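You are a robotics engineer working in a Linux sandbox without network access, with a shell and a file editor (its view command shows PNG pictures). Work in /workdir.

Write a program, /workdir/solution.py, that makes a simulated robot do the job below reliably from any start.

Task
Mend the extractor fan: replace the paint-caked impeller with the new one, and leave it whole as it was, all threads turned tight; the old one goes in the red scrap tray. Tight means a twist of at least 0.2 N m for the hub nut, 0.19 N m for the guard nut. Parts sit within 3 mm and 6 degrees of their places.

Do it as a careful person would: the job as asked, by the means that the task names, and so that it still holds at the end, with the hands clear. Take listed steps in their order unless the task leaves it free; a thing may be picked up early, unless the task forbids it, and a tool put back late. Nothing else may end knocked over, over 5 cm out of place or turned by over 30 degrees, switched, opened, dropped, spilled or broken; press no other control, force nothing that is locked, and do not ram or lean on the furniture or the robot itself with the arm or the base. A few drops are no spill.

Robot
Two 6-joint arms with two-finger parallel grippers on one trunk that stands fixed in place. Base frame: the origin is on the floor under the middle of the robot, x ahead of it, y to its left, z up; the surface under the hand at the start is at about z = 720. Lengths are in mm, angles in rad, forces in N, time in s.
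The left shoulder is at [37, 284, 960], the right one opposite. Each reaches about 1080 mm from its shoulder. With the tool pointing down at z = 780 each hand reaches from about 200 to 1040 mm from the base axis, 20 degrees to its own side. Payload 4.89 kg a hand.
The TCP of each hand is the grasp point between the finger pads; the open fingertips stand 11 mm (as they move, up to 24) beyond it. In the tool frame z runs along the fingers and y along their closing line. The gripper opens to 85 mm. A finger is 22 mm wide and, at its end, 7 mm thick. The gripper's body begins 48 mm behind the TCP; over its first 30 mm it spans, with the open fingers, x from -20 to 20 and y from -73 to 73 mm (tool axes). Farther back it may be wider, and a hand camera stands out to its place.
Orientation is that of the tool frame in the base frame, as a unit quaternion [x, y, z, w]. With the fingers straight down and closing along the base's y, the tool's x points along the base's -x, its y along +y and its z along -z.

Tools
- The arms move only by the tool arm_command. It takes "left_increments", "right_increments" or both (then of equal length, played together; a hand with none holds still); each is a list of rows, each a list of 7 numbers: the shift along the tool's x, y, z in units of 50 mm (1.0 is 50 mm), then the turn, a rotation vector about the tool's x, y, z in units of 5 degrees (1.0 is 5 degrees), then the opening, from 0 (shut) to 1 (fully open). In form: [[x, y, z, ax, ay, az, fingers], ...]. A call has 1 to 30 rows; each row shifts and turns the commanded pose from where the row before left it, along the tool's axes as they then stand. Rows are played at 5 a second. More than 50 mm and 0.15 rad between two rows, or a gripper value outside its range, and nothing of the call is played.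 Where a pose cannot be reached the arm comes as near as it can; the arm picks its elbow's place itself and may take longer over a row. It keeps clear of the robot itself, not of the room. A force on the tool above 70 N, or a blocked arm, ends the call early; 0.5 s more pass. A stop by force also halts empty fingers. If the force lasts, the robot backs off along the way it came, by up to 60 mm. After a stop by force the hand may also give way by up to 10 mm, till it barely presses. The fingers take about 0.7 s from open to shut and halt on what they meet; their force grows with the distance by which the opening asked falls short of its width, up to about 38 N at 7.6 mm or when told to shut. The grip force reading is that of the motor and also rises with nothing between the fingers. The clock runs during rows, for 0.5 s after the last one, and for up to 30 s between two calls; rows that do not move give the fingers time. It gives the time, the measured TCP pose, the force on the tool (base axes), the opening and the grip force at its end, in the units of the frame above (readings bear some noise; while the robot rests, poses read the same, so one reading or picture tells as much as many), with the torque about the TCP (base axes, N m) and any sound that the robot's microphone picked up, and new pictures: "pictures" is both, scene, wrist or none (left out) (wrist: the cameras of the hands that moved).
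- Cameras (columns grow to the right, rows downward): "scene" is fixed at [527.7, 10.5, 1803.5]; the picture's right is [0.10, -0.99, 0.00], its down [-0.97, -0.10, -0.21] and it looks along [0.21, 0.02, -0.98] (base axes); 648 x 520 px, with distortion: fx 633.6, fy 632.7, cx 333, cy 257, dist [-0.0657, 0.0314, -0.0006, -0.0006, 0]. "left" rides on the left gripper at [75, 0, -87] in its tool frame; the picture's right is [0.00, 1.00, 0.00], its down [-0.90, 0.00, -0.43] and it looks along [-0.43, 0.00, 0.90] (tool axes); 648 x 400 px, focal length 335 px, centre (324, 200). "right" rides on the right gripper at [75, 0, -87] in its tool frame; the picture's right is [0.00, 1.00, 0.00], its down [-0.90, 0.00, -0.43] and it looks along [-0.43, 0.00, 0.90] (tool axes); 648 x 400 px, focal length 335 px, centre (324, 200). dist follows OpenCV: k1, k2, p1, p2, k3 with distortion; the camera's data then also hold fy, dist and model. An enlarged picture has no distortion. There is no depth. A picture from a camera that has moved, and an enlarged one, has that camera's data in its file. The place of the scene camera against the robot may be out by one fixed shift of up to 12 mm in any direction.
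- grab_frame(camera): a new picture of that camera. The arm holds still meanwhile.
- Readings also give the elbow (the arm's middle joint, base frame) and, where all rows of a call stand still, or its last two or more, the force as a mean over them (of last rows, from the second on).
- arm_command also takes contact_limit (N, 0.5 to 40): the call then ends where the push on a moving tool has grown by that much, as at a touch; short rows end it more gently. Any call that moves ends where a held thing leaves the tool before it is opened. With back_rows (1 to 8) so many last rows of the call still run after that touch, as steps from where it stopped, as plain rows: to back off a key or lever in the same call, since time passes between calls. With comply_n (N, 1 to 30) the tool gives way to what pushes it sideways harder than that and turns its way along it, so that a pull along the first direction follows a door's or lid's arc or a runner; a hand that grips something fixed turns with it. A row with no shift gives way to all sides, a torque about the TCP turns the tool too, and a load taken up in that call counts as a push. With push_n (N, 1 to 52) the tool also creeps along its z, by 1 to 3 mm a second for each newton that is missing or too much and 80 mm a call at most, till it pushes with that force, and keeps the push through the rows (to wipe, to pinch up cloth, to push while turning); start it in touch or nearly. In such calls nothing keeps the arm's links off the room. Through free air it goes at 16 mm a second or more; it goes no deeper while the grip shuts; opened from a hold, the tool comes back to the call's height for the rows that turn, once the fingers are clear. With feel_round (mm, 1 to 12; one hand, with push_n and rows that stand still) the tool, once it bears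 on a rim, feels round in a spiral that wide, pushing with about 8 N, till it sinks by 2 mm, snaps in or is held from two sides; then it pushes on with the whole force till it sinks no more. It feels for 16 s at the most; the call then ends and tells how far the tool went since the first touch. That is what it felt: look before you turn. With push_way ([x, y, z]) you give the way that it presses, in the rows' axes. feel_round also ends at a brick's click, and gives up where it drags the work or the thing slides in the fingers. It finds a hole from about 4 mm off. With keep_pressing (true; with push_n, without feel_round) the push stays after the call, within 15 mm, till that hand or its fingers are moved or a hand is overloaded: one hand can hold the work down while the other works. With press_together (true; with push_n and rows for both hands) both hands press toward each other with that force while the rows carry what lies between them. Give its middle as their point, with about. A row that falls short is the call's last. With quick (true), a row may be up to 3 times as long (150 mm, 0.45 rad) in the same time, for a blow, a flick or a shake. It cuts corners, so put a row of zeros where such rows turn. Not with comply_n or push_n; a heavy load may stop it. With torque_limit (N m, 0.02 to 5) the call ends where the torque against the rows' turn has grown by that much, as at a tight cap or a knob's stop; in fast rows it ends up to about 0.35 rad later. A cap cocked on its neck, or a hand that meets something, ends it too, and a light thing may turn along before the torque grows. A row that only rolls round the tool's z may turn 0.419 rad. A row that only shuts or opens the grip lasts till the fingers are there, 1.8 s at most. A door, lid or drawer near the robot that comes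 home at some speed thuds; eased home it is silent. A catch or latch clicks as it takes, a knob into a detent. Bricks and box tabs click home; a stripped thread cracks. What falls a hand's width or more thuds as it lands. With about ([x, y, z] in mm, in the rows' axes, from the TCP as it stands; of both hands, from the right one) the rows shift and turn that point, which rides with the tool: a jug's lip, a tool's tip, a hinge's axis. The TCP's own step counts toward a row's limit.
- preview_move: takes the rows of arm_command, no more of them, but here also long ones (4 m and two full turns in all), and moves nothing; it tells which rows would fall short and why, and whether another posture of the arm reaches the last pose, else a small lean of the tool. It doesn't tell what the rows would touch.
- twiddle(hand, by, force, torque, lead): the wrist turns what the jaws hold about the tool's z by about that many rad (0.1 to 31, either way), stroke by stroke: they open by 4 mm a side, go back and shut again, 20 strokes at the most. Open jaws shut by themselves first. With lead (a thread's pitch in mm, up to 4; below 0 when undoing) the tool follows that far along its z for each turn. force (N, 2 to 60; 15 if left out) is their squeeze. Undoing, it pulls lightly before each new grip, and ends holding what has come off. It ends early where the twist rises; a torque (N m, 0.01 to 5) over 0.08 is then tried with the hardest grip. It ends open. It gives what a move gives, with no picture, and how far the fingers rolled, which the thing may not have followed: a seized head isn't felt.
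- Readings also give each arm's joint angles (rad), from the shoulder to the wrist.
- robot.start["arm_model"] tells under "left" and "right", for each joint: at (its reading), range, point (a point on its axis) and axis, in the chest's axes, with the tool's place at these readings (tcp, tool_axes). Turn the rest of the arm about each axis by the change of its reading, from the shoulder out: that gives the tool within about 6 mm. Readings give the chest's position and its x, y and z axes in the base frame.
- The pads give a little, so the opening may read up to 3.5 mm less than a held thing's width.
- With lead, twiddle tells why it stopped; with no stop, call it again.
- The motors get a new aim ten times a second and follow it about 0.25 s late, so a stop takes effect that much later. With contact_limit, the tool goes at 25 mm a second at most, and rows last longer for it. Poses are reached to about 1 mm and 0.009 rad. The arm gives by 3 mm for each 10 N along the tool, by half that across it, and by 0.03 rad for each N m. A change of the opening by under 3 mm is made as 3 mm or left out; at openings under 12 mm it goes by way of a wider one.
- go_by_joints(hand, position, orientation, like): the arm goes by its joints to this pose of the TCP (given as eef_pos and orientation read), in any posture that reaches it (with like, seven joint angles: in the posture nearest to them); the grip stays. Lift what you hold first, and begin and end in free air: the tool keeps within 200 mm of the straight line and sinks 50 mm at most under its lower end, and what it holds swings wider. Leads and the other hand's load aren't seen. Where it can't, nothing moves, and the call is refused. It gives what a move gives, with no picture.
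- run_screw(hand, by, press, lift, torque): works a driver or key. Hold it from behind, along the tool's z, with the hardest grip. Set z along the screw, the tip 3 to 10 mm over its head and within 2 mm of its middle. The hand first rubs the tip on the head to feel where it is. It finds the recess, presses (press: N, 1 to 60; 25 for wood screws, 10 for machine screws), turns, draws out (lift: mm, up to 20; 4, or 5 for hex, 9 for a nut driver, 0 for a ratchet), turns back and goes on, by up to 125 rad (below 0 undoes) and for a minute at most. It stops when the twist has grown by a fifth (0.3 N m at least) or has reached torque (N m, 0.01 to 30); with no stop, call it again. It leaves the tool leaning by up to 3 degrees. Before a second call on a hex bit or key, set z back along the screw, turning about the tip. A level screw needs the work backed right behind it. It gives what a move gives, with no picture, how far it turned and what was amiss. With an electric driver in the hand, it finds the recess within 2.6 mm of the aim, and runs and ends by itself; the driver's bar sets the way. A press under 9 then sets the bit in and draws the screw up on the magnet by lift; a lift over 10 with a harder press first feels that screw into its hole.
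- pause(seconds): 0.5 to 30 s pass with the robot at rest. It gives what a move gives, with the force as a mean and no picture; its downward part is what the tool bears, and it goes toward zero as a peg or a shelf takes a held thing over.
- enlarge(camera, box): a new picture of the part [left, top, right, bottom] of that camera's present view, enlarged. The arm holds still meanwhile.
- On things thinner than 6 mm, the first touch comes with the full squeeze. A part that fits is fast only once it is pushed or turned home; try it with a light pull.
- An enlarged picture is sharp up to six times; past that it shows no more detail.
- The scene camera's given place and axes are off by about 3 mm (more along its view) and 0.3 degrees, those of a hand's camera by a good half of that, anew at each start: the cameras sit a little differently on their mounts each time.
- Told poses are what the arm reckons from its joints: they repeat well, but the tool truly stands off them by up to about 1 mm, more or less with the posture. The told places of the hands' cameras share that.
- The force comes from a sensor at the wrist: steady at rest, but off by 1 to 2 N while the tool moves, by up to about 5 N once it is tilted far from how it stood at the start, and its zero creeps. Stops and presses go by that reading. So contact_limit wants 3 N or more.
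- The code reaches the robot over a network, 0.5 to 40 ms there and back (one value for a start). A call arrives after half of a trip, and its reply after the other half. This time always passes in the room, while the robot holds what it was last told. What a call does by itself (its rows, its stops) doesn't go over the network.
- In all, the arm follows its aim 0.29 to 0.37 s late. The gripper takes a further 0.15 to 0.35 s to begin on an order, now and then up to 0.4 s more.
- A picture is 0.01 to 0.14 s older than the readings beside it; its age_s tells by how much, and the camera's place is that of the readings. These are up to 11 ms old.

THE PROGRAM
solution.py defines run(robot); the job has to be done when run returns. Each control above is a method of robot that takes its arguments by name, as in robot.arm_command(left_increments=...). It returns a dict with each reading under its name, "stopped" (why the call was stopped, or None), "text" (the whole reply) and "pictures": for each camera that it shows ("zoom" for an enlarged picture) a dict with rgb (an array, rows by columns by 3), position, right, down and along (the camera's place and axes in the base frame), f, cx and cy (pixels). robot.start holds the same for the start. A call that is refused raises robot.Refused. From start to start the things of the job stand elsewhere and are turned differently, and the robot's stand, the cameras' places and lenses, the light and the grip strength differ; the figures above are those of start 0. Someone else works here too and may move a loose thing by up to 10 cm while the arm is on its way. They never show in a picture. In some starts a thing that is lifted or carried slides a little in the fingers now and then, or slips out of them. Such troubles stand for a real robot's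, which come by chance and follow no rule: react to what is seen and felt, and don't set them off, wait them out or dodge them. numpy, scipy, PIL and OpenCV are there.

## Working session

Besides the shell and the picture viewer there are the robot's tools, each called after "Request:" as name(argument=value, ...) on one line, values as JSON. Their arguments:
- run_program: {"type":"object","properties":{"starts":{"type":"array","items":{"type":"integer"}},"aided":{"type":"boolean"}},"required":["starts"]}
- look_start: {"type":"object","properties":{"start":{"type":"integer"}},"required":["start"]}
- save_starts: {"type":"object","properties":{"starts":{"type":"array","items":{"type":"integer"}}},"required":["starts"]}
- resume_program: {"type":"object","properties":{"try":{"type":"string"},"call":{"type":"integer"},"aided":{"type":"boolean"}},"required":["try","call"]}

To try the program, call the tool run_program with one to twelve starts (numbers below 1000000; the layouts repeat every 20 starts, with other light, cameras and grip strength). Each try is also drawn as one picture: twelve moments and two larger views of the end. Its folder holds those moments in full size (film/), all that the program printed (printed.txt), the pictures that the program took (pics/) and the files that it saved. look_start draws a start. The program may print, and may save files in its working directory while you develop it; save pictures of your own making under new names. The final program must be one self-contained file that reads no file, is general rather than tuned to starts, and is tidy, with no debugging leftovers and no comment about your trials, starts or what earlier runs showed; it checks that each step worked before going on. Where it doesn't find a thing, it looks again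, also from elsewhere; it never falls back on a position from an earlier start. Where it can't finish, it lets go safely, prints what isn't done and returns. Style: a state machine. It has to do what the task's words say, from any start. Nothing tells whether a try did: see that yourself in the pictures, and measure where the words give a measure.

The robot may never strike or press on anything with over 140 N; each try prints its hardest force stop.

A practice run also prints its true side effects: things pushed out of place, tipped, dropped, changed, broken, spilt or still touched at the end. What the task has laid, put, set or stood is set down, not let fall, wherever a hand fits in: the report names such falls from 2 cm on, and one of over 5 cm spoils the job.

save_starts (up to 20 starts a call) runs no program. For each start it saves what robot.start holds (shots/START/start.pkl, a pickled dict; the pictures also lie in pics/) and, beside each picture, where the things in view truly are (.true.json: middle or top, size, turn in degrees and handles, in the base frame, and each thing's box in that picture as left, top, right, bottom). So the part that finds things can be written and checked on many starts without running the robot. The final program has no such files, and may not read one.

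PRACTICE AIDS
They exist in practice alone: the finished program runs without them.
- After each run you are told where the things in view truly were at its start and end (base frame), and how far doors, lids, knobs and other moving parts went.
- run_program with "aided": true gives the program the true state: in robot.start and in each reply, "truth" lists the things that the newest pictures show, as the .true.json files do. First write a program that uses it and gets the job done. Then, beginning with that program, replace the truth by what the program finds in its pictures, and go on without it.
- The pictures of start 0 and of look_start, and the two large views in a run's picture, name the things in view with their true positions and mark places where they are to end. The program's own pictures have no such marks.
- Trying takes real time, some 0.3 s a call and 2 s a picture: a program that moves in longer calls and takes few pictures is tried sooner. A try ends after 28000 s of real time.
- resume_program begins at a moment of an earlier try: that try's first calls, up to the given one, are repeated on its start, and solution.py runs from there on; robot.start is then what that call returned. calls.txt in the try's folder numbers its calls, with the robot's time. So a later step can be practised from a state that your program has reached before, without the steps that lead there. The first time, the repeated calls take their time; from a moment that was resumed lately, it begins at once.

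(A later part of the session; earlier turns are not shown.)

```bash
cd /workdir && cat src/d_arm.py src/z_dev.py
```

```text
# ---------------------------------------------------------------------------------------------
# Parts and arms.
# ---------------------------------------------------------------------------------------------

DOWN = turn(y=180)
STROKE_END = 157.5
TOUCH, YIELD = 4.0, 1.0     # N


class Setback(Exception):
    """A step went wrong in a way that a fresh attempt may mend."""


@dataclass(eq=False)
class Part:
    name: str
    shape: Shape
    top: float
    red: bool = None
    width: float = 0.0          # between the fingers
    depth: float = 0.0          # of the fingertips under its top
    seat: np.ndarray = None     # its place in the housing
    peg: float = 0.0            # top of the stud or shaft that it goes over, in the housing
    spot: tuple = None          # where it is put aside, from the fan
    seated: bool = False
    pose: np.ndarray = None     # where it was last known to be

    @property
    def height(self):
        """Of its highest point, over the floor."""
        return place(self.pose)[2] + self.top + self.shape.radius * np.sin(np.radians(tilt(self.pose)))

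    def hull(self, pose):
        """Points of a body that encloses the part."""
        edges = self.shape.edges[:, :3] * [1, 1, 0]
        rim = circle(0.75 * self.shape.radius, 0, 16)[:, :3]
        foot = np.vstack([edges + 3 * unit(edges), rim])
        return apply(pose, np.vstack([foot, foot + [0, 0, self.top / 2], edges / 2 + [0, 0, self.top]]))


class Arm:
    """An arm with its gripper and its camera.

    stance is the tool's orientation at work, heel how far its lowest point lies off its axis.
    """

    def __init__(self, robot, side, stance, heel, home):
        self.robot, self.side, self.stance, self.heel = robot, side, stance, heel
        self.reply = robot.start
        self.base = np.add(robot.start["chest position"], robot.start["arm_model"][side]["point"][0])
        self.home = shift(*home) @ stance
        self.aim = self.pose
        self.opening = 1.0
        self.mount = inv(self.pose) @ told_camera(robot.start["pictures"][side])
        self.finder = View(robot.start["pictures"][side], np.eye(4), self.gap, self.mount)
        self.load, self.held = None, None

    def reading(self, name):
        return self.reply[f"{self.side}_{name}"]

    @property
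    def pose(self):
        pose = shift(*self.reading("eef_pos"))
        pose[:3, :3] = Rotation.from_quat(self.reading("orientation")).as_matrix()
        return pose

    @property
    def gap(self):
        return self.reading("finger_gap")

    @property
    def roll(self):
        return np.degrees(self.reading("joint angles")[-1])

    @property
    def yaw(self):
        return heading(self.aim @ inv(self.stance))

    @property
    def torque(self):
        return self.reading("wrist_torque")[2]

    def pause(self):
        self.reply = self.robot.pause(seconds=0.5)

    def play(self, poses, **options):
        """Go through poses, one to a row; tells whether a limit in options ended the move."""
        poses = [self.aim] + [shift(*place(pose).round(1) - place(pose)) @ pose for pose in poses]
        steps = [inv(a) @ b for a, b in zip(poses, poses[1:])]
        rows = [[*(place(step) / 50).tolist(), *(rotvec(step) / 5).tolist(), float(self.opening)]
                for step in steps]
        for first in range(0, len(rows), 30):
            self.reply = self.robot.arm_command(
                **{f"{self.side}_increments": rows[first:first + 30]}, pictures="none", **options)
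            if self.reply["stopped"]:
                break
        stopped = self.reply["stopped"]
        self.aim = self.pose if stopped or "comply_n" in options else poses[-1]
        if self.load:
            self.check_load(stopped)
        if stopped and not any(option.endswith("limit") for option in options):
            raise Setback(f"the {self.side} arm was {stopped}")
        return bool(stopped)

    def check_load(self, stopped):
        part = self.load
        part.pose = self.pose @ self.held
        if stopped and "left the tool" in stopped:
            self.pause()
        if self.gap < part.width - 7:
            self.load = None
            raise Setback(f"the {part.name} slipped out of the fingers")

    def move(self, *goals, pace=40.0, **options):
        """Go through the goals in straight lines, by at most pace in each row."""
        poses = [self.aim]
        for goal in goals:
            poses += line(poses[-1], goal, pace)
        return self.play(poses[1:], **options)

    def rise(self, height, **options):
        return self.move(shift(z=height) @ self.aim, **options)

    def settle(self, goal):
        """Come down on a goal several times, each time with the mean error so far taken out."""
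        for count in (2, 3, 4):
            self.move(shift(z=8) @ goal, goal, pace=15)
            error = inv(self.aim) @ self.pose
            self.aim = self.aim @ nudge(np.append(place(error), rotvec(error)) / count)
        self.move(goal)

    def twist(self, angle, lead=0.0, **options):
        """Roll the wrist, clockwise as the tool looks, and advance by lead for each full turn."""
        angles = np.linspace(0, angle, int(abs(angle) / 23) + 2)[1:]
        return self.play([self.aim @ shift(z=lead * a / 360) @ turn(z=a) for a in angles], **options)

    def roll_to(self, roll, lead=0.0, **options):
        return self.twist(roll - self.roll, lead, **options)

    def open(self, gap, **options):
        self.load, opening = None, min(gap / 85, 1.0)
        if opening != self.opening:
            self.opening = opening
            self.play([self.aim], **options)

    def shut_on(self, part):
        self.open(0, comply_n=YIELD)
        if abs(self.gap - part.width) > 5:
            raise Setback(f"the fingers missed the {part.name}")
        self.load, self.held = part, inv(self.pose) @ part.pose

    def look(self, part=None):
        """A view from the hand's camera; of a part, enlarged round its last known place."""
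        self.pause()
        if part is None:
            picture = self.robot.grab_frame(camera=self.side)["pictures"][self.side]
        else:
            middle = apply(inv(self.pose) @ part.pose, [0, 0, part.top])
            half = (part.shape.radius + 14) * self.finder.scale(middle) * np.array([1.62, 1])
            size = np.array(self.finder.open.shape[::-1])
            half = np.minimum(half, size / 2)
            centre = np.clip(self.finder.project(middle), half, size - half)
            box = [int(edge) for edge in (*(centre - half), *(centre + half))]
            picture = self.robot.enlarge(camera=self.side, box=box)["pictures"]["zoom"]
        view = View(picture, self.pose, self.gap, self.mount)
        if self.load and self.load is not part:
            view.cover(self.load.hull(self.load.pose))
        return view




# ======================= development wrapper =======================
import pickle as _pk, time as _tm, traceback as _tb, sys as _sys, os as _os
np.set_printoptions(suppress=True, precision=2, linewidth=220)
_LOG = open('log.txt', 'w'); _T0 = _tm.time(); _N = [0]; _TRUTH = {}; _CALLS = [0]
_os.makedirs('v', exist_ok=True)
def _log(*a): print(*a, file=_LOG, flush=True)
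def _six(P): return np.r_[place(P), tilt(P), heading(P)]
def _note(r):
    seen = {}
    for o in r.get('truth') or []:
        n = o['name']; k = seen[n] = seen.get(n, -1) + 1
        if 'centre' not in o: continue
        v = (*o['centre'], o.get('yaw'), o.get('tilt'))
        if n == 'guard nut': n += str(k)
        if _TRUTH.get(n) != v: _log('            T', n, v)
        _TRUTH[n] = v
def _caller():
    f = _sys._getframe(2); names = []
    while f and len(names) < 3:
        if f.f_code.co_name not in ('_w', 'move', 'rise', 'twist', '_play', '_look', '<lambda>', '<genexpr>', '<listcomp>'): names.append(f.f_code.co_name)
        f = f.f_back
    return '<'.join(names[:2])
_play0 = Arm.play
def _play(self, steps, **o):
    want = steps[-1]
    try: return _play0(self, steps, **o)
    finally:
        r = self.reply
        _log('  #%d %s %-26s t=%.1f n%d' % (_CALLS[0], self.side[0], _caller(), r['clock'], len(steps)), place(self.pose), 'e', (place(self.pose) - place(want)).round(1),
             rotvec(self.pose @ inv(want)).round(1), 'F', self.reading('contact_force'), 'Tz', self.reading('wrist_torque')[2], 'gap', self.gap, 'j6 %.0f' % self.roll, (r['stopped'] or '')[:90])
        _note(r)
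Arm.play = _play
_vinit = View.__init__
def _vi(self, picture, tool, gap, mount):
    _vinit(self, picture, tool, gap, mount); self.n = _N[0]; _N[0] += 1
    p = {k: v for k, v in picture.items() if k != 'rgb'}; p.update(tool=tool, gap=gap, mount=mount, truth=None)
    _pk.dump(p, open('v/%03d.pkl' % self.n, 'wb')); cv2.imwrite('v/%03d.png' % self.n, np.asarray(picture['rgb'])[:, :, ::-1])
View.__init__ = _vi
def _sname(s): return next(k for k, v in globals().items() if v is s)
_fit0, _search0, _cal0 = fit, search, calibrate
def fit(views, shape, guess, slack, *a):
    P, q = _fit0(views, shape, guess, slack, *a)
    _log('      fit', _caller(), _sname(shape), 'v', [v.n for v in views], _six(P), 'd', place(P) - place(guess), 'stray %.2f' % stray(shape, P, guess), 'share %.2f' % q)
    _pk.dump(dict(views=[v.n for v in views], shape=_sname(shape), guess=guess, slack=slack, a=a, pose=P, share=q, who=_caller(), open=[v.open > .5 for v in views] if shape in (BASE_PLATE, TRAY) else None), open('fits.pkl', 'ab'))
    return P, q
def search(view, shape, near, radius, swing=180):
    t = _tm.process_time(); c = _search0(view, shape, near, radius, swing)
    _log('      search', _sname(shape), 'v', view.n, 'near', place(near), 'best', _six(c[0][1]), np.array([s for s, _ in c]), '%.1fs' % (_tm.process_time() - t)); return c
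def calibrate(views, shape, guess, slack):
    T, P, q = _cal0(views, shape, guess, slack); _log('      CALIB', place(T), rotvec(T), _six(P), 'share %.2f' % q); return T, P, q
_states0 = Repair.states
def _states(self):
    def w(name, f):
        def g():
            _log('== STATE', name, 'call', _CALLS[0], 'real %.0f' % (_tm.time() - _T0))
            _pk.dump(_snapshot(self, name), open('v/state_%04d.pkl' % _CALLS[0], 'wb'))
            try: f()
            except Exception as e: _log('!! SETBACK', name, ':', repr(e)); raise
        return name, g
    S = [w(*s) for s in _states0(self)]
    if RESUME:
        name = _restore(self, RESUME); S = S[[n for n, _ in S].index(name):]
    if LAST: S = S[:[n for n, _ in S].index(LAST) + 1]
    return S
Repair.states = _states
def _snapshot(s, name):
    return dict(name=name, calls=_CALLS[0], bench=s.bench.tolist(), arms=[(a.aim.tolist(), a.mount.tolist(), float(a.opening)) for a in (s.right, s.left)],
                parts=[(None if p.pose is None else p.pose.tolist(), None if p.seat is None else p.seat.tolist(), p.seated, _sname(p.shape)) for p in s.parts])
def _restore(s, d):
    s.bench = np.array(d['bench']); _CALLS[0] = d['calls']
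    for a, (aim, m, o) in zip((s.right, s.left), d['arms']): a.aim, a.mount, a.opening = np.array(aim), np.array(m), o
    for p, (pose, seat, seated, sh) in zip(s.parts, d['parts']):
        p.pose = None if pose is None else np.array(pose); p.seat = None if seat is None else np.array(seat); p.seated = seated; p.shape = globals()[sh]
    return d['name']
class _Robot:
    def __init__(s, r):
        s._r = r; s.Refused = r.Refused; s.start = dict(r.start)
        if RESUME:
            s.start['pictures'] = {c: r.grab_frame(camera=c)['pictures'][c] for c in ('left', 'right')}
            s.start.update({k: v for k, v in r.pause(seconds=.5).items() if k != 'pictures'})
            s.start.setdefault('arm_model', {'right': {'point': [[60, -420, 0]]}, 'left': {'point': [[60, 420, 0]]}})
    def __getattr__(s, n):
        f = getattr(s._r, n)
        def g(**k): _CALLS[0] += 1; return f(**k)
        return g
_run0 = run
def run(robot):
    _note(robot.start)
    try: _run0(_Robot(robot))
    except Exception: _log(_tb.format_exc()); raise
    _log('== END real %.0f' % (_tm.time() - _T0))
RESUME = None
LAST = None
```

```bash
cd /workdir && cat src/e_job.py
```

```text
# ---------------------------------------------------------------------------------------------
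# The job. The right arm works on the fan. The left arm, leaning so that its elbow stays under
# the shelf, ferries the impellers between the right arm and the far end of the bench.
# ---------------------------------------------------------------------------------------------

WORK_AREA = shift(820, -120, 728) @ turn(z=-90)
SPARES_AREA, TRAY_AREA = shift(-140, 330), shift(60, 320)
UNDER_SHELF = (-100, 350, 175)
LOOKOUTS = [(0, 0), (-40, 40), (0, -130), (0, 130), (-130, 0), (110, 0), (-130, -150), (-130, 150)]
PROBES = [(0, 0), (1.2, 0), (-1.2, 0), (0, 1.2), (0, -1.2), (0, 0)]
REACH = 860.0
HAND_RADIUS, HAND_DEPTH, CLEARANCE, STAND_OFF = 85.0, 25.0, 10.0, 55.0

FREE = (5, 5, 5, 6, 6, 4)
FLAT = (3, 3, 0.01, 0.01, 0.01, 2)
SNUG = (1.5, 1.5, 0.2, 0.3, 0.3, 3)

PITCH = 1.0
BEARING, TIGHT = 0.12, 0.33     # N m
ATTEMPTS = 6


class Workshop:
    """What the robot knows of the things on the bench, and how it handles them."""

    def __init__(self, robot):
        self.right = Arm(robot, "right", DOWN, 0, home=(560, -520, 950))
        self.left = Arm(robot, "left", turn(z=-145) @ turn(y=42) @ DOWN, 11, home=(480, 240, 900))
        self.housing = Part("housing", CLOSED_FAN, RING_TOP + TAB_TOP + NUT_TOP)
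        self.tray = Part("scrap tray", TRAY, TRAY_TOP, red=True)
        self.guard = Part("guard", GUARD, BOSS_TOP, width=40, depth=9.4, seat=shift(z=RING_TOP),
                          peg=STUD_TOP, spot=(0, -290), seated=True)
        self.guard_nuts = [
            Part(f"{name} guard nut", GUARD_NUT, NUT_TOP, red=False, width=26, depth=9.8,
                 seat=shift(x, 0, RING_TOP + TAB_TOP), peg=STUD_TOP, spot=spot, seated=True)
            for name, x, spot in (("first", -STUD_SPAN, (-270, -240)),
                                  ("second", STUD_SPAN, (-270, -370)))]
        self.hub_nut = Part("hub nut", HUB_NUT, NUT_TOP, red=True, width=26, depth=10.5,
                            seat=shift(z=MOTOR_TOP + HUB_TOP), peg=SHAFT_TOP, spot=(-270, -110),
                            seated=True)
        self.old, self.new = (
            Part(f"{name} impeller", IMPELLER, HUB_TOP, width=38, depth=9.5, seat=shift(z=MOTOR_TOP),
                 peg=SHAFT_TOP, spot=(-260, 60), seated=name == "old") for name in ("old", "new"))
        self.nuts = [*self.guard_nuts, self.hub_nut]
        self.parts = [self.housing, self.tray, self.guard, self.old, self.new, *self.nuts]
        self.bench = shift(*place(WORK_AREA))

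    # Moving about

    def others(self, part):
        return [other for other in self.parts if other is not part and other.pose is not None]

    def room(self, pose, part):
        """The distance from a place to the nearest thing other than part."""
        return min(apart(pose, other.pose) - other.shape.radius for other in self.others(part))

    def safe(self, arm, tool):
        """The tool's pose, raised as far as hand and load need to clear all that stands near."""
        radius = max(HAND_RADIUS, arm.load.shape.radius if arm.load else 0)
        tops = [other.height for other in self.others(arm.load)
                if apart(other.pose, tool) < radius + other.shape.radius]
        hang = -place(arm.stance @ arm.held)[2] if arm.load else HAND_DEPTH
        floor = max(tops + [place(self.bench)[2]]) + CLEARANCE + hang
        return shift(z=max(floor - place(tool)[2], 0)) @ tool

    def travel(self, arm, goal):
        """Go over whatever is in the way to above a goal; a load is carried as low as can be."""
        if arm is self.right and abs(arm.roll) > 120:
            arm.move(self.safe(arm, arm.aim))
            arm.roll_to(0)
        goal = self.safe(arm, goal)
        for _ in range(2):
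            way = [self.safe(arm, shift(z=-500 if arm.load else 0) @ pose)
                   for pose in line(arm.aim, goal, 30)]
            heights = maximum_filter1d([place(pose)[2] for pose in way], 3 if arm.load else 1)
            way = [shift(z=z - place(pose)[2]) @ pose for z, pose in zip(heights, way)]
            arm.move(self.safe(arm, arm.aim), *way, goal)
            arm.aim = arm.pose
            if np.linalg.norm(place(arm.pose) - place(goal)) < 5:
                return
        raise Setback(f"the {arm.side} arm fell short of its goal")

    def go_home(self, arm):
        if apart(arm.aim, arm.home) > 10:
            self.travel(arm, arm.home)

    def viewpoint(self, arm, near, height):
        """A pose of the hand from which its camera overlooks a place."""
        ahead = unit((arm.stance @ arm.mount)[:3, 2] * [1, 1, 0])
        spot = place(near) - 0.35 * height * ahead + [0, 0, height]
        if arm is self.left:
            spot = np.minimum(spot, apply(self.bench, UNDER_SHELF))
        out = (spot - arm.base) * [1, 1, 0]
        spot -= unit(out) * max(np.linalg.norm(out) - REACH, 0)
        return shift(*spot) @ arm.stance

    # Seeing

    def recognise(self, view, part, near, radius):
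        """Take the part's pose from a view; tells whether it shows within radius of a pose."""
        for score, pose in search(view, part.shape, near, radius):
            if score < 0.4:
                break
            pose, share = fit([view], part.shape, pose, FREE if part.width else ROUGH, (4, 2, 1))
            face = apply(pose, circle(0.65 * part.shape.radius, part.top, 24)[:, :3])
            twin = any(other.shape is part.shape and apart(other.pose, pose) < 15
                       for other in self.others(part))
            if share > 0.6 and not twin and part.red in (None, view.is_red(face)):
                part.pose = pose if part.width else level(pose)
                return True
        return False

    def find(self, arm, part, near=None):
        """Look for a part round its last known place, from one viewpoint after another."""
        near = level(part.pose if near is None else near)
        floors = [place(self.bench)[2] - (4 if part.width else 0)]
        if part.width and apart(near, self.housing.pose) < self.housing.shape.radius + 30:
            floors += [place(self.housing.pose)[2] + z for z in (place(part.seat)[2], STUD_TOP)]
        arm.open(85)
        for lookout in LOOKOUTS:
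            middles = [shift(*lookout, floor - place(near)[2]) @ near for floor in floors]
            self.travel(arm, self.viewpoint(arm, middles[0], 170 + part.shape.radius))
            view = arm.look()
            if any(self.recognise(view, part, middle, 130 + part.shape.radius / 2) for middle in middles):
                return
        raise Setback(f"the {part.name} is nowhere to be seen")

    def measure(self, arm, part):
        """Take a part's exact pose from two close views; tells whether it was still there."""
        over = self.safe(arm, self.grasp(arm, part) @ shift(z=-STAND_OFF))
        aside = shift(0, 60, -25)
        if arm is self.right:
            aside = turn(z=80 if self.grip_yaw(arm, part) > 0 else -80)
        arm.open(part.width + 20)
        self.travel(arm, over @ aside)
        views = [arm.look(part)]
        arm.move(over)
        views.append(arm.look(part))
        poses = [search(view, part.shape, level(part.pose), 12, 36)[0][1] for view in views]
        pose, share = fit(views, part.shape, triangulate(views, poses, part.top), FREE)
        if share > 0.6:
            part.pose = level(pose) if tilt(pose) < 2.5 else pose
        return share > 0.6

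    def follow_housing(self):
        """Note any small move of the housing; tells whether it shows about where it was."""
        pose, share = fit([self.right.look()], BASE_PLATE, self.housing.pose, FLAT)
        if share > 0.6 and stray(BASE_PLATE, pose, self.housing.pose) > 1.8:
            self.housing.pose = pose
        return share > 0.6

    def visit_housing(self):
        """Clear the way for the right arm, and make sure of the housing and what sits in it."""
        self.go_home(self.left)
        for _ in range(2):
            self.travel(self.right, shift(*apply(self.housing.pose, [0, 0, 165])) @ DOWN)
            if self.follow_housing():
                for part in self.parts:
                    part.pose = self.seat(part) if part.seated else part.pose
                return
            self.find(self.right, self.housing)
        raise Setback("the housing does not show clearly")

    def seat(self, part):
        return self.housing.pose @ part.seat

    def check_seated(self, part):
        if not self.measure(self.right, part):
            raise Setback(f"the {part.name} does not show in its place")
        error = inv(self.seat(part)) @ part.pose
        if np.linalg.norm(place(error)) > 3 or tilt(error) > 3:
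            raise Setback(f"the {part.name} does not sit right")
        part.seated = True

    # Taking and putting

    def grip_yaw(self, arm, part):
        """How to turn the hand: the guard's tabs in view, or else the fingers clear of things."""
        if part is self.guard:
            return wrap(heading(part.pose) + 90, 180)
        if arm is self.left or apart(part.pose, self.housing.pose) < STUD_SPAN + 5:
            return 0

        def finger_room(yaw):
            fingers = [shift(*place(part.pose)) @ turn(z=yaw) @ shift(y=side * (part.width / 2 + 20))
                       for side in (1, -1)]
            return min(15, *(self.room(finger, part) for finger in fingers))

        return max((0, 45, -45, 85), key=finger_room)

    def grasp(self, arm, part):
        yaw = self.grip_yaw(arm, part) - heading(part.pose)
        return (part.pose @ shift(z=part.top - part.depth) @ turn(z=yaw) @ arm.stance
                @ shift(arm.heel, 0, -finger_reach(part.width)))

    def pick(self, arm, part):
        """Find a part and grip it where it is."""
        if not self.measure(arm, part):
            self.find(arm, part)
            if not self.measure(arm, part):
                raise Setback(f"the {part.name} does not show clearly")
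        grasp = self.grasp(arm, part)
        arm.move(grasp @ shift(z=-part.depth - 6), pace=15)
        blocked = arm.move(grasp, pace=4, contact_limit=TOUCH)
        pose, share = fit([arm.look(part)], part.shape, part.pose, SNUG)
        if blocked or share < 0.5 or apart(pose, part.pose) > 2.5:
            raise Setback(f"the fingers did not get round the {part.name}")
        arm.shut_on(part)
        if part in self.nuts and self.room(part.pose, part) > 50:
            self.regrip(part, arm.roll - 90)
        part.pose, _ = fit([arm.look(part)], part.shape, part.pose, SNUG)
        arm.held = inv(arm.pose) @ part.pose

    def is_fast(self, arm):
        """Whether the load resists a light pull, twice over; if not, it is left a little raised."""
        return all(arm.rise(8, pace=1, contact_limit=TOUCH) for _ in range(2))

    def lift(self, arm):
        part = arm.load
        if arm.move(self.safe(arm, shift(z=5) @ arm.aim), pace=5, contact_limit=2 * TOUCH):
            raise Setback(f"the {part.name} caught on something")
        part.seated = False

    def holding_at(self, arm, where, yaw=0.0):
        """The pose of the hand that holds its load at a place."""
        tool = turn(z=yaw) @ arm.stance
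        return shift(*place(where) - place(tool @ arm.held)) @ tool

    def lower(self, arm, where, slack):
        """Lower the load until it bears; tells whether that was within slack above a place."""
        part = arm.load
        for limit in (TOUCH, 2 * TOUCH):
            arm.rise(place(where)[2] - place(part.pose)[2] - 12, pace=2, contact_limit=limit)
            if place(part.pose)[2] < place(where)[2] + slack:
                return True
        return False

    def release(self, arm):
        arm.open(max(arm.gap + 20, 45))
        arm.move(arm.aim @ shift(z=-30))

    def put_aside(self, arm):
        part = arm.load
        self.lift(arm)
        spots = [self.bench @ shift(*part.spot) @ shift(*offset)
                 for offset in ((0, 0), (-70, 0), (0, -70), (0, 70), (70, -70))]
        spot = max(spots, key=lambda pose: min(self.room(pose, part) - part.shape.radius, 40))
        self.travel(arm, self.holding_at(arm, spot))
        self.lower(arm, spot, 4)
        self.release(arm)

    def bring_to_seat(self, part):
        """Carry the part over its seat, and see that neither it nor the housing has moved."""
        arm = self.right
        self.lift(arm)
        self.travel(arm, self.holding_at(arm, self.seat(part)))
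        if not self.follow_housing():
            raise Setback("the housing has moved")
        view, expected = arm.look(part), arm.pose @ arm.held
        pose, share = fit([view], part.shape, expected, SNUG)
        if share < 0.5 or stray(part.shape, pose, expected) > 1.0:
            raise Setback(f"the {part.name} slid in the fingers")

    def line_up(self, part, yaw, probe):
        """Hold the part just over its stud or shaft."""
        entry = shift(*probe, part.peg + 4 - place(part.seat)[2]) @ self.seat(part)
        self.right.settle(self.holding_at(self.right, entry, yaw))

    # Threads

    def regrip(self, nut, end):
        """Let go, roll towards end by whole flats and grip again; gives the torque sensor's zero."""
        arm = self.right
        nut.pose = shift(*place(arm.pose)[:2], place(nut.pose)[2])
        arm.open(nut.width + 13)
        arm.move(shift(*place(self.grasp(arm, nut))) @ turn(z=arm.yaw) @ DOWN)
        arm.twist(45 * np.trunc(1.02 * (end - arm.roll) / 45))
        zero = arm.torque
        arm.shut_on(nut)
        return zero

    def unscrew(self, nut):
        """Turn the nut until it comes away, and note where the hand felt its thread to be."""
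        arm, felt = self.right, []
        while self.is_fast(arm):
            felt.append(place(inv(self.housing.pose) @ arm.pose))
            if len(felt) > 12:
                raise Setback(f"the {nut.name} does not come off")
            self.regrip(nut, STROKE_END)
            arm.roll_to(-STROKE_END, PITCH, comply_n=YIELD)
        if len(felt) > 3:
            nut.seat[:2, 3] = np.median(felt, axis=0)[:2]

    def start_thread(self, nut):
        arm = self.right
        self.bring_to_seat(nut)
        arm.held[:2, 3] = 0     # Grips from two sides have centred the nut.
        for probe in PROBES:
            arm.roll_to(-STROKE_END)
            self.line_up(nut, arm.yaw, probe)
            if arm.rise(-7, pace=1.5, contact_limit=TOUCH):
                arm.roll_to(STROKE_END, PITCH, push_n=5, comply_n=YIELD)
                if self.is_fast(arm):
                    return
            arm.move(self.safe(arm, arm.aim))
        raise Setback(f"the {nut.name} does not catch its thread")

    def screw_home(self, nut):
        for _ in range(10):
            self.regrip(nut, -STROKE_END)
            bears = self.right.roll_to(STROKE_END, PITCH, comply_n=YIELD, torque_limit=BEARING)
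            if bears and self.tighten(nut):
                return
        raise Setback(f"the {nut.name} does not get tight")

    def tighten(self, nut):
        """Turn a nut that bears in small steps; tells whether the twist came up to TIGHT."""
        arm, twists = self.right, [0, 0]
        zero = self.regrip(nut, -STROKE_END)
        for _ in range(18):
            arm.twist(4)
            twists.append(arm.torque - zero)
            if np.mean(twists[-3:]) > TIGHT:
                return True
        return False


class Repair(Workshop):
    """The state machine. Each state starts and ends with empty hands, so it can be entered anew."""

    def states(self):
        first, second = self.guard_nuts
        return [
            ("draw back the left arm", self.draw_back),
            ("find the fan", self.survey_fan),
            ("find the new impeller", self.survey_spares),
            ("take off the first guard nut", partial(self.take_off_nut, first)),
            ("take off the second guard nut", partial(self.take_off_nut, second)),
            ("take off the guard", self.take_off_guard),
            ("take off the hub nut", partial(self.take_off_nut, self.hub_nut)),
            ("take off the old impeller", self.take_off_impeller),
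            ("put the old impeller in the scrap tray", self.scrap_old_impeller),
            ("fetch the new impeller", self.fetch_new_impeller),
            ("put on the new impeller", partial(self.put_on, self.new)),
            ("tighten the hub nut", partial(self.put_on_nut, self.hub_nut)),
            ("put on the guard", partial(self.put_on, self.guard)),
            ("tighten the first guard nut", partial(self.put_on_nut, first)),
            ("tighten the second guard nut", partial(self.put_on_nut, second)),
            ("take the hands away", self.clear_hands),
        ]

    def run(self, refusal):
        states, setbacks = self.states(), 0
        while states and setbacks < ATTEMPTS:
            name, step = states[0]
            try:
                step()
                states, setbacks = states[1:], 0
            except (Setback, refusal) as reason:
                print(f"While trying to {name}: {reason}.")
                setbacks += 1
                self.recover(refusal)
        if states:
            with suppress(Setback, refusal):
                self.clear_hands()
            print("Not done: " + ", ".join(name for name, _ in states) + ".")
        else:
            print("The fan is mended.")

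    def recover(self, refusal):
        """Get both hands empty and off the work: a loose load is put aside, a fast one let go."""
        for arm in (self.right, self.left):
            for _ in range(2):
                with suppress(Setback, refusal):
                    part = arm.load
                    if part and not (apart(part.pose, self.seat(part)) < 5 and self.is_fast(arm)):
                        self.put_aside(arm)
                    break
            if apart(arm.aim, arm.home) > 10:
                with suppress(Setback, refusal):
                    self.release(arm)

    def draw_back(self):
        self.left.move(shift(450, 180, place(self.left.aim)[2]) @ DOWN, self.left.home)

    def survey_fan(self):
        """Find the fan, feel its height, and set the right camera true by looking from all round."""
        arm, housing = self.right, self.housing
        self.find(arm, housing, WORK_AREA)
        boss = shift(*apply(housing.pose, [0, 0, RING_TOP + BOSS_TOP + finger_reach(0)])) @ DOWN
        arm.open(0)
        self.travel(arm, shift(z=25) @ boss)
        if not arm.rise(-45, pace=2, contact_limit=TOUCH):
            raise Setback("the guard was not felt")
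        guess = shift(z=place(arm.pose)[2] - place(boss)[2]) @ housing.pose
        arm.rise(40)
        arm.open(85)
        views = []
        for along, roll in ((0, -135), (60, -45), (-60, 45), (0, 135)):
            arm.move(shift(*apply(guess, [along, 0, 170]) - place(arm.aim)) @ arm.aim)
            arm.roll_to(roll)
            views.append(arm.look())
        housing.pose = self.true_camera(arm, views, guess, (5, 5, 0.3, 0.01, 0.01, 3))
        housing.shape = BASE_PLATE
        self.bench = shift(*place(housing.pose))

    def true_camera(self, arm, views, guess, slack):
        trim, pose, share = calibrate(views, CLOSED_FAN, guess, slack)
        if share < 0.6:
            raise Setback(f"the {arm.side} camera's views of the fan disagree")
        arm.mount = trim @ arm.mount
        return pose

    def survey_spares(self):
        """Set the left camera true on the fan, and see that the new impeller is at hand."""
        self.go_home(self.right)
        views = []
        for spot in ((-200, 30, 175), (-130, 50, 175)):
            self.travel(self.left, self.bench @ shift(*spot) @ self.left.stance)
            views.append(self.left.look())
        self.true_camera(self.left, views, self.housing.pose, (0.3, 0.3, 0.3, 0.01, 0.01, 0.05))
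        self.find(self.left, self.new, self.bench @ SPARES_AREA)

    def take_off_nut(self, nut):
        self.visit_housing()
        self.pick(self.right, nut)
        self.unscrew(nut)
        self.put_aside(self.right)

    def take_off_guard(self):
        self.visit_housing()
        first, second = (place(nut.seat) * [1, 1, 0] for nut in self.guard_nuts)
        self.guard.seat = shift(*(first + second) / 2 + [0, 0, RING_TOP])
        self.pick(self.right, self.guard)
        self.put_aside(self.right)

    def take_off_impeller(self):
        self.visit_housing()
        self.pick(self.right, self.old)
        if self.old.seated:
            self.new.seat = (shift(*place(self.hub_nut.seat)[:2], MOTOR_TOP)
                             @ turn(z=heading(inv(self.housing.pose) @ self.old.pose)))
        self.put_aside(self.right)

    def scrap_old_impeller(self):
        arm, tray = self.left, self.tray
        self.go_home(self.right)
        self.find(arm, tray, self.bench @ TRAY_AREA)
        self.pick(arm, self.old)
        self.lift(arm)
        self.travel(arm, self.holding_at(arm, tray.pose))
        if not self.recognise(arm.look(), tray, tray.pose, 110):
            raise Setback("the scrap tray has moved")
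        self.travel(arm, self.holding_at(arm, tray.pose))
        if not self.lower(arm, tray.pose @ shift(z=TRAY_FLOOR), 8):
            raise Setback("the old impeller does not go down into the tray")
        self.release(arm)
        if not self.measure(arm, self.old) or apart(self.old.pose, tray.pose) > 25:
            raise Setback("the old impeller does not show in the tray")

    def fetch_new_impeller(self):
        self.pick(self.left, self.new)
        self.put_aside(self.left)

    def put_on(self, part):
        arm = self.right
        self.visit_housing()
        self.pick(arm, part)
        self.bring_to_seat(part)
        yaw = wrap(heading(self.seat(part)) - heading(arm.stance @ arm.held), part.shape.period)
        for probe in PROBES:
            self.line_up(part, yaw, probe)
            if self.lower(arm, self.seat(part), 1.5):
                break
        else:
            raise Setback(f"the {part.name} does not go on")
        self.release(arm)
        self.check_seated(part)

    def put_on_nut(self, nut):
        arm = self.right
        self.visit_housing()
        self.pick(arm, nut)
        self.unscrew(nut)       # Only after a setback can it be on its thread.
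        self.start_thread(nut)
        self.screw_home(nut)
        self.release(arm)
        self.check_seated(nut)

    def clear_hands(self):
        self.go_home(self.right)
        self.go_home(self.left)


def run(robot):
    Repair(robot).run(robot.Refused)
```

```bash
cd /workdir && ls runs/ | tail -15 && for s in 41 42 45 49 54; do echo "=== $s"; grep -n -B4 -A1 "slipped" runs/022_start$s/log.txt | cut -c1-260; done | head -170
```

```text
019_start3
020_start0
021_start0
022_start41
022_start42
022_start45
022_start46
022_start47
022_start48
022_start49
022_start50
022_start51
022_start52
022_start53
022_start54
=== 41
209-  #182 r roll_to<travel             t=307.1 n7 [ 824.7 -131.1  860.3] e [-0.5 -0.3 -0.4] [ 0.  -0.3  0.3] F [-0.1, -0.7, -0.4] Tz -0.01 gap 25.9 j6 -0 
210-            T guard nut1 (825.0, -131.0, 838.0, 148.0, 0)
211-  #184 r travel<put_aside           t=310.8 n18 [ 684.4 -279.1  767.5] e [128.7 136.4  -0.2] [0.2 0.1 5.5] F [0.3, 0.0, 0.1] Tz 0.01 gap 0.0 j6 -5 
212-            T guard nut1 (715.0, -246.0, 736.0, 169.0, 0)
213:!! SETBACK take off the second guard nut : Setback('the second guard nut slipped out of the fingers')
214-  #185 r open<release               t=312.2 n1 [ 684.4 -279.   767.5] e [0.3 0.1 0.1] [-0.1  0.2  0. ] F [0.4, -0.1, -0.1] Tz 0.01 gap 45.4 j6 -5 
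--
358-  #316 r roll_to<travel             t=515.3 n7 [824.8 -44.9 860.4] e [ 0.1 -0.1  0.4] [ 0.2 -0.1  0.2] F [0.1, -0.6, 0.0] Tz 0.01 gap 26.6 j6 -0 
359-            T hub nut (824.0, -45.0, 839.0, -179.0, 0)
360-  #318 r travel<put_aside           t=518.8 n15 [ 621.2 -129.1  827.9] e [65.2 26.4 60.9] [-0.   0.   4.4] F [-0.1, -0.4, 0.3] Tz 0.01 gap 0.0 j6 11 
361-            T hub nut (557.0, -106.0, 728.0, -70.0, 0)
362:!! SETBACK take off the hub nut : Setback('the hub nut slipped out of the fingers')
363-  #319 r open<release               t=520.3 n1 [ 621.3 -129.1  827.9] e [0.2 0.1 0.1] [-0.   0.1 -0. ] F [0.2, -0.6, 0.3] Tz 0.01 gap 44.6 j6 11 
--
498-            T new impeller (561.0, 13.0, 732.0, -172.0, 0)
499-      fit pick<put_on IMPELLER v [67] [565.17  12.59 719.78   0.08 -28.26] d [-0.01 -1.13  0.22] stray 1.37 share 0.86
500-  #451 r lift<bring_to_seat         t=698.1 n4 [565.   13.4 774.2] e [-0.3 -0.2 -0.3] [-0. -0.  0.] F [0.0, -1.0, -0.6] Tz 0.0 gap 0.0 j6 29 
501-            T new impeller (560.0, 17.0, 732.0, -168.0, 0)
502:!! SETBACK put on the new impeller : Setback('the new impeller slipped out of the fingers')
503-  #452 r open<release               t=699.5 n1 [565.   13.4 774.3] e [ 0.   0.  -0.1] [-0. -0. -0.] F [0.0, -1.0, -0.6] Tz 0.01 gap 44.6 j6 29 
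--
694-  #630 r lift<bring_to_seat         t=933.9 n2 [ 608.1 -150.6  766.8] e [ 0.1 -0.1 -0.5] [ 0.  0. -0.] F [0.0, -0.4, -0.4] Tz 0.0 gap 27.4 j6 -76 
695-            T hub nut (608.0, -151.0, 745.0, -121.0, 0)
696-  #632 r travel<bring_to_seat       t=936.9 n16 [ 676.9 -117.5  860.6] e [-149.4  -72.8    0.3] [-0.  -0.1 61.8] F [-0.6, -0.6, 0.2] Tz -0.01 gap 0.0 j6 -47 
697-            T hub nut (616.0, -175.0, 728.0, -93.0, 0)
698:!! SETBACK tighten the hub nut : Setback('the hub nut slipped out of the fingers')
699-  #633 r open<release               t=938.3 n1 [ 676.9 -117.5  860.6] e [ 0.  -0.1 -0.3] [ 0.1 -0.1  0.2] F [-0.6, -0.5, 0.4] Tz 0.0 gap 45.4 j6 -47 
--
734-  #668 r lift<bring_to_seat         t=980.1 n2 [ 616.4 -175.9  766.5] e [-0.3 -0.2 -0.7] [-0.1  0.1 -0. ] F [-0.4, -0.6, -0.3] Tz -0.01 gap 28.1 j6 -79 
735-            T hub nut (617.0, -176.0, 745.0, -93.0, 0)
736-  #670 r travel<bring_to_seat       t=983.6 n16 [ 735.6 -101.9  860.1] e [-91.1 -57.4  -0.1] [-0.1  0.1 39.2] F [0.2, -0.9, 0.1] Tz 0.01 gap 0.0 j6 -24 
737-            T hub nut (703.0, -125.0, 736.0, -164.0, 0)
738:!! SETBACK tighten the hub nut : Setback('the hub nut slipped out of the fingers')
739-  #671 r open<release               t=985.0 n1 [ 735.6 -101.9  860.2] e [-0.1  0.1  0. ] [ 0.1 -0.1 -0. ] F [0.1, -0.8, 0.1] Tz 0.01 gap 45.4 j6 -24 
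=== 42
323-  #277 r roll_to<travel             t=461.0 n7 [825.2 -95.6 861. ] e [ 0.2 -0.2  0.6] [ 0.4 -0.1  0.4] F [-0.2, -0.4, 0.2] Tz -0.01 gap 27.2 j6 -1 
324-            T hub nut (825.0, -95.0, 839.0, 136.0, 0)
325-  #279 r travel<put_aside           t=465.4 n15 [ 555.8 -205.2  767.2] e [-0.4  0.2 -0.2] [ 0.2 -0.2  0.2] F [-0.1, -0.1, -0.1] Tz -0.01 gap 0.0 j6 9 
326-            T hub nut (606.0, -200.0, 728.0, 84.0, 0)
327:!! SETBACK take off the hub nut : Setback('the hub nut slipped out of the fingers')
328-  #280 r open<release               t=466.8 n1 [ 555.8 -205.2  767.2] e [-0.1 -0.1  0. ] [ 0. -0. -0.] F [-0.1, -0.4, -0.1] Tz -0.01 gap 45.2 j6 9 
--
383-  #337 r lift<put_aside             t=541.7 n15 [826.4 -96.1 868.5] e [ 0.  -0.2  0.4] [0.1 0.  0. ] F [-0.4, 0.0, -0.7] Tz -0.02 gap 38.0 j6 14 
384-            T paint-caked impeller (825.0, -99.0, 843.0, -90.0, 0)
385-  #339 r travel<put_aside           t=545.2 n14 [613.6 -46.2 851.3] e [ 46.9 -11.1  76.2] [0.  0.1 0. ] F [0.2, 0.1, 0.3] Tz -0.01 gap 0.0 j6 22 
386-            T paint-caked impeller (633.0, -28.0, 734.0, -115.0, 5)
387:!! SETBACK take off the old impeller : Setback('the old impeller slipped out of the fingers')
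388-  #340 r open<release               t=546.8 n1 [613.6 -46.2 851.3] e [ 0.3  0.1 -0.5] [0. 0. 0.] F [0.1, -0.2, 0.3] Tz -0.02 gap 44.8 j6 22 
--
732-  #652 r lift<bring_to_seat         t=961.3 n2 [ 557.9 -202.4  767.4] e [-0.3  0.1 -0.3] [ 0.  0. -0.] F [-0.2, -0.2, -0.4] Tz -0.03 gap 27.6 j6 -80 
733-            T hub nut (558.0, -202.0, 745.0, 80.0, 0)
734-  #654 r travel<bring_to_seat       t=965.6 n16 [ 770.7 -116.1  859.7] e [-55.  -22.2  -1. ] [-0.1  0.1 18.4] F [-0.3, 0.0, -0.3] Tz -0.02 gap 0.0 j6 -5 
735-            T hub nut (728.0, -134.0, 736.0, 4.0, 0)
736:!! SETBACK tighten the hub nut : Setback('the hub nut slipped out of the fingers')
737-  #655 r open<release               t=967.1 n1 [ 770.7 -116.1  859.8] e [0.1 0.  0.2] [ 0.  -0.1  0. ] F [-0.5, -0.2, -0.4] Tz -0.03 gap 45.2 j6 -5 
=== 45
362-  #322 l lift<scrap_old_impeller    t=528.9 n4 [507.4 -86.9 776.7] e [ 0.2  0.1 -0.7] [ 0. -0. -0.] F [0.6, -0.2, -0.8] Tz -0.01 gap 37.2 j6 -95 
363-            T paint-caked impeller (514.0, -86.0, 749.0, -89.0, 0)
364-  #324 l travel<scrap_old_impeller  t=531.7 n17 [632.   16.8 802.2] e [-213.2 -179.4   -6.3] [0.2 0.2 0.4] F [1.1, 0.7, -0.3] Tz -0.05 gap 0.0 j6 -113 
365-            T paint-caked impeller (584.0, -26.0, 734.0, -89.0, 5)
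366:!! SETBACK put the old impeller in the scrap tray : Setback('the old impeller slipped out of the fingers')
367-  #325 l open<release               t=533.2 n1 [632.   16.8 802.1] e [ 0.2  0.  -0.1] [ 0.  -0.1 -0. ] F [0.9, 0.6, -0.1] Tz -0.05 gap 45.2 j6 -113 
=== 49
319-  #278 r roll_to<travel             t=474.6 n7 [775.  -94.8 859.8] e [-0.3  0.1 -0.6] [-0.   0.2  0.3] F [0.2, 0.1, -0.4] Tz -0.01 gap 28.1 j6 -0 
320-            T hub nut (775.0, -95.0, 837.0, 149.0, 0)
321-  #280 r travel<put_aside           t=478.2 n15 [ 571.5 -178.4  828.2] e [65.  26.2 60.8] [ 0.1 -0.1  3.8] F [-0.9, 0.4, 0.6] Tz 0.0 gap 0.0 j6 8 
322-            T hub nut (436.0, -138.0, 728.0, 87.0, 0)
323:!! SETBACK take off the hub nut : Setback('the hub nut slipped out of the fingers')
324-  #281 r open<release               t=479.7 n1 [ 571.5 -178.4  828.2] e [ 0.2  0.  -0.4] [-0.1 -0.  -0. ] F [-0.7, 0.7, 0.7] Tz 0.0 gap 44.7 j6 8 
--
587-  #526 r lift<bring_to_seat         t=813.3 n2 [ 508.9 -203.   766.4] e [ 0.1 -0.3 -0.7] [-0.   0.2  0. ] F [-0.3, 0.8, 0.2] Tz 0.0 gap 28.1 j6 -80 
588-            T hub nut (508.0, -203.0, 745.0, 176.0, 0)
589-  #528 r travel<bring_to_seat       t=816.9 n16 [ 658.1 -141.1  860.3] e [-116.7  -47.6    0.2] [-0.1  0.1 39.4] F [-0.4, 0.1, 0.2] Tz -0.01 gap 0.0 j6 -26 
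590-            T hub nut (546.0, -149.0, 728.0, 90.0, 180)
591:!! SETBACK tighten the hub nut : Setback('the hub nut slipped out of the fingers')
592-  #529 r open<release               t=818.6 n1 [ 658.1 -141.1  860.3] e [ 0.   0.1 -0.1] [ 0.1 -0.2  0. ] F [-0.4, 0.3, 0.5] Tz -0.01 gap 44.7 j6 -26 
=== 54
430-  #385 r lift<bring_to_seat         t=625.1 n4 [565.  -34.9 772.8] e [ 0.  -0.1 -1. ] [-0.1  0.   0. ] F [0.6, 0.5, 0.2] Tz 0.0 gap 37.6 j6 25 
431-            T new impeller (568.0, -38.0, 749.0, -51.0, 0)
432-  #387 r travel<bring_to_seat       t=627.9 n14 [643.3 -52.7 866. ] e [-180.8   40.5   -0.8] [ 0.2  0.2 -0.1] F [0.5, 0.3, 0.3] Tz 0.0 gap 0.0 j6 21 
433-            T new impeller (611.0, -46.0, 734.0, -59.0, 5)
434:!! SETBACK put on the new impeller : Setback('the new impeller slipped out of the fingers')
435-  #388 r open<release               t=629.4 n1 [643.3 -52.7 866. ] e [ 0.2  0.  -0.4] [-0.  -0.1 -0.1] F [0.4, -0.1, -0.1] Tz 0.0 gap 45.2 j6 21 
```

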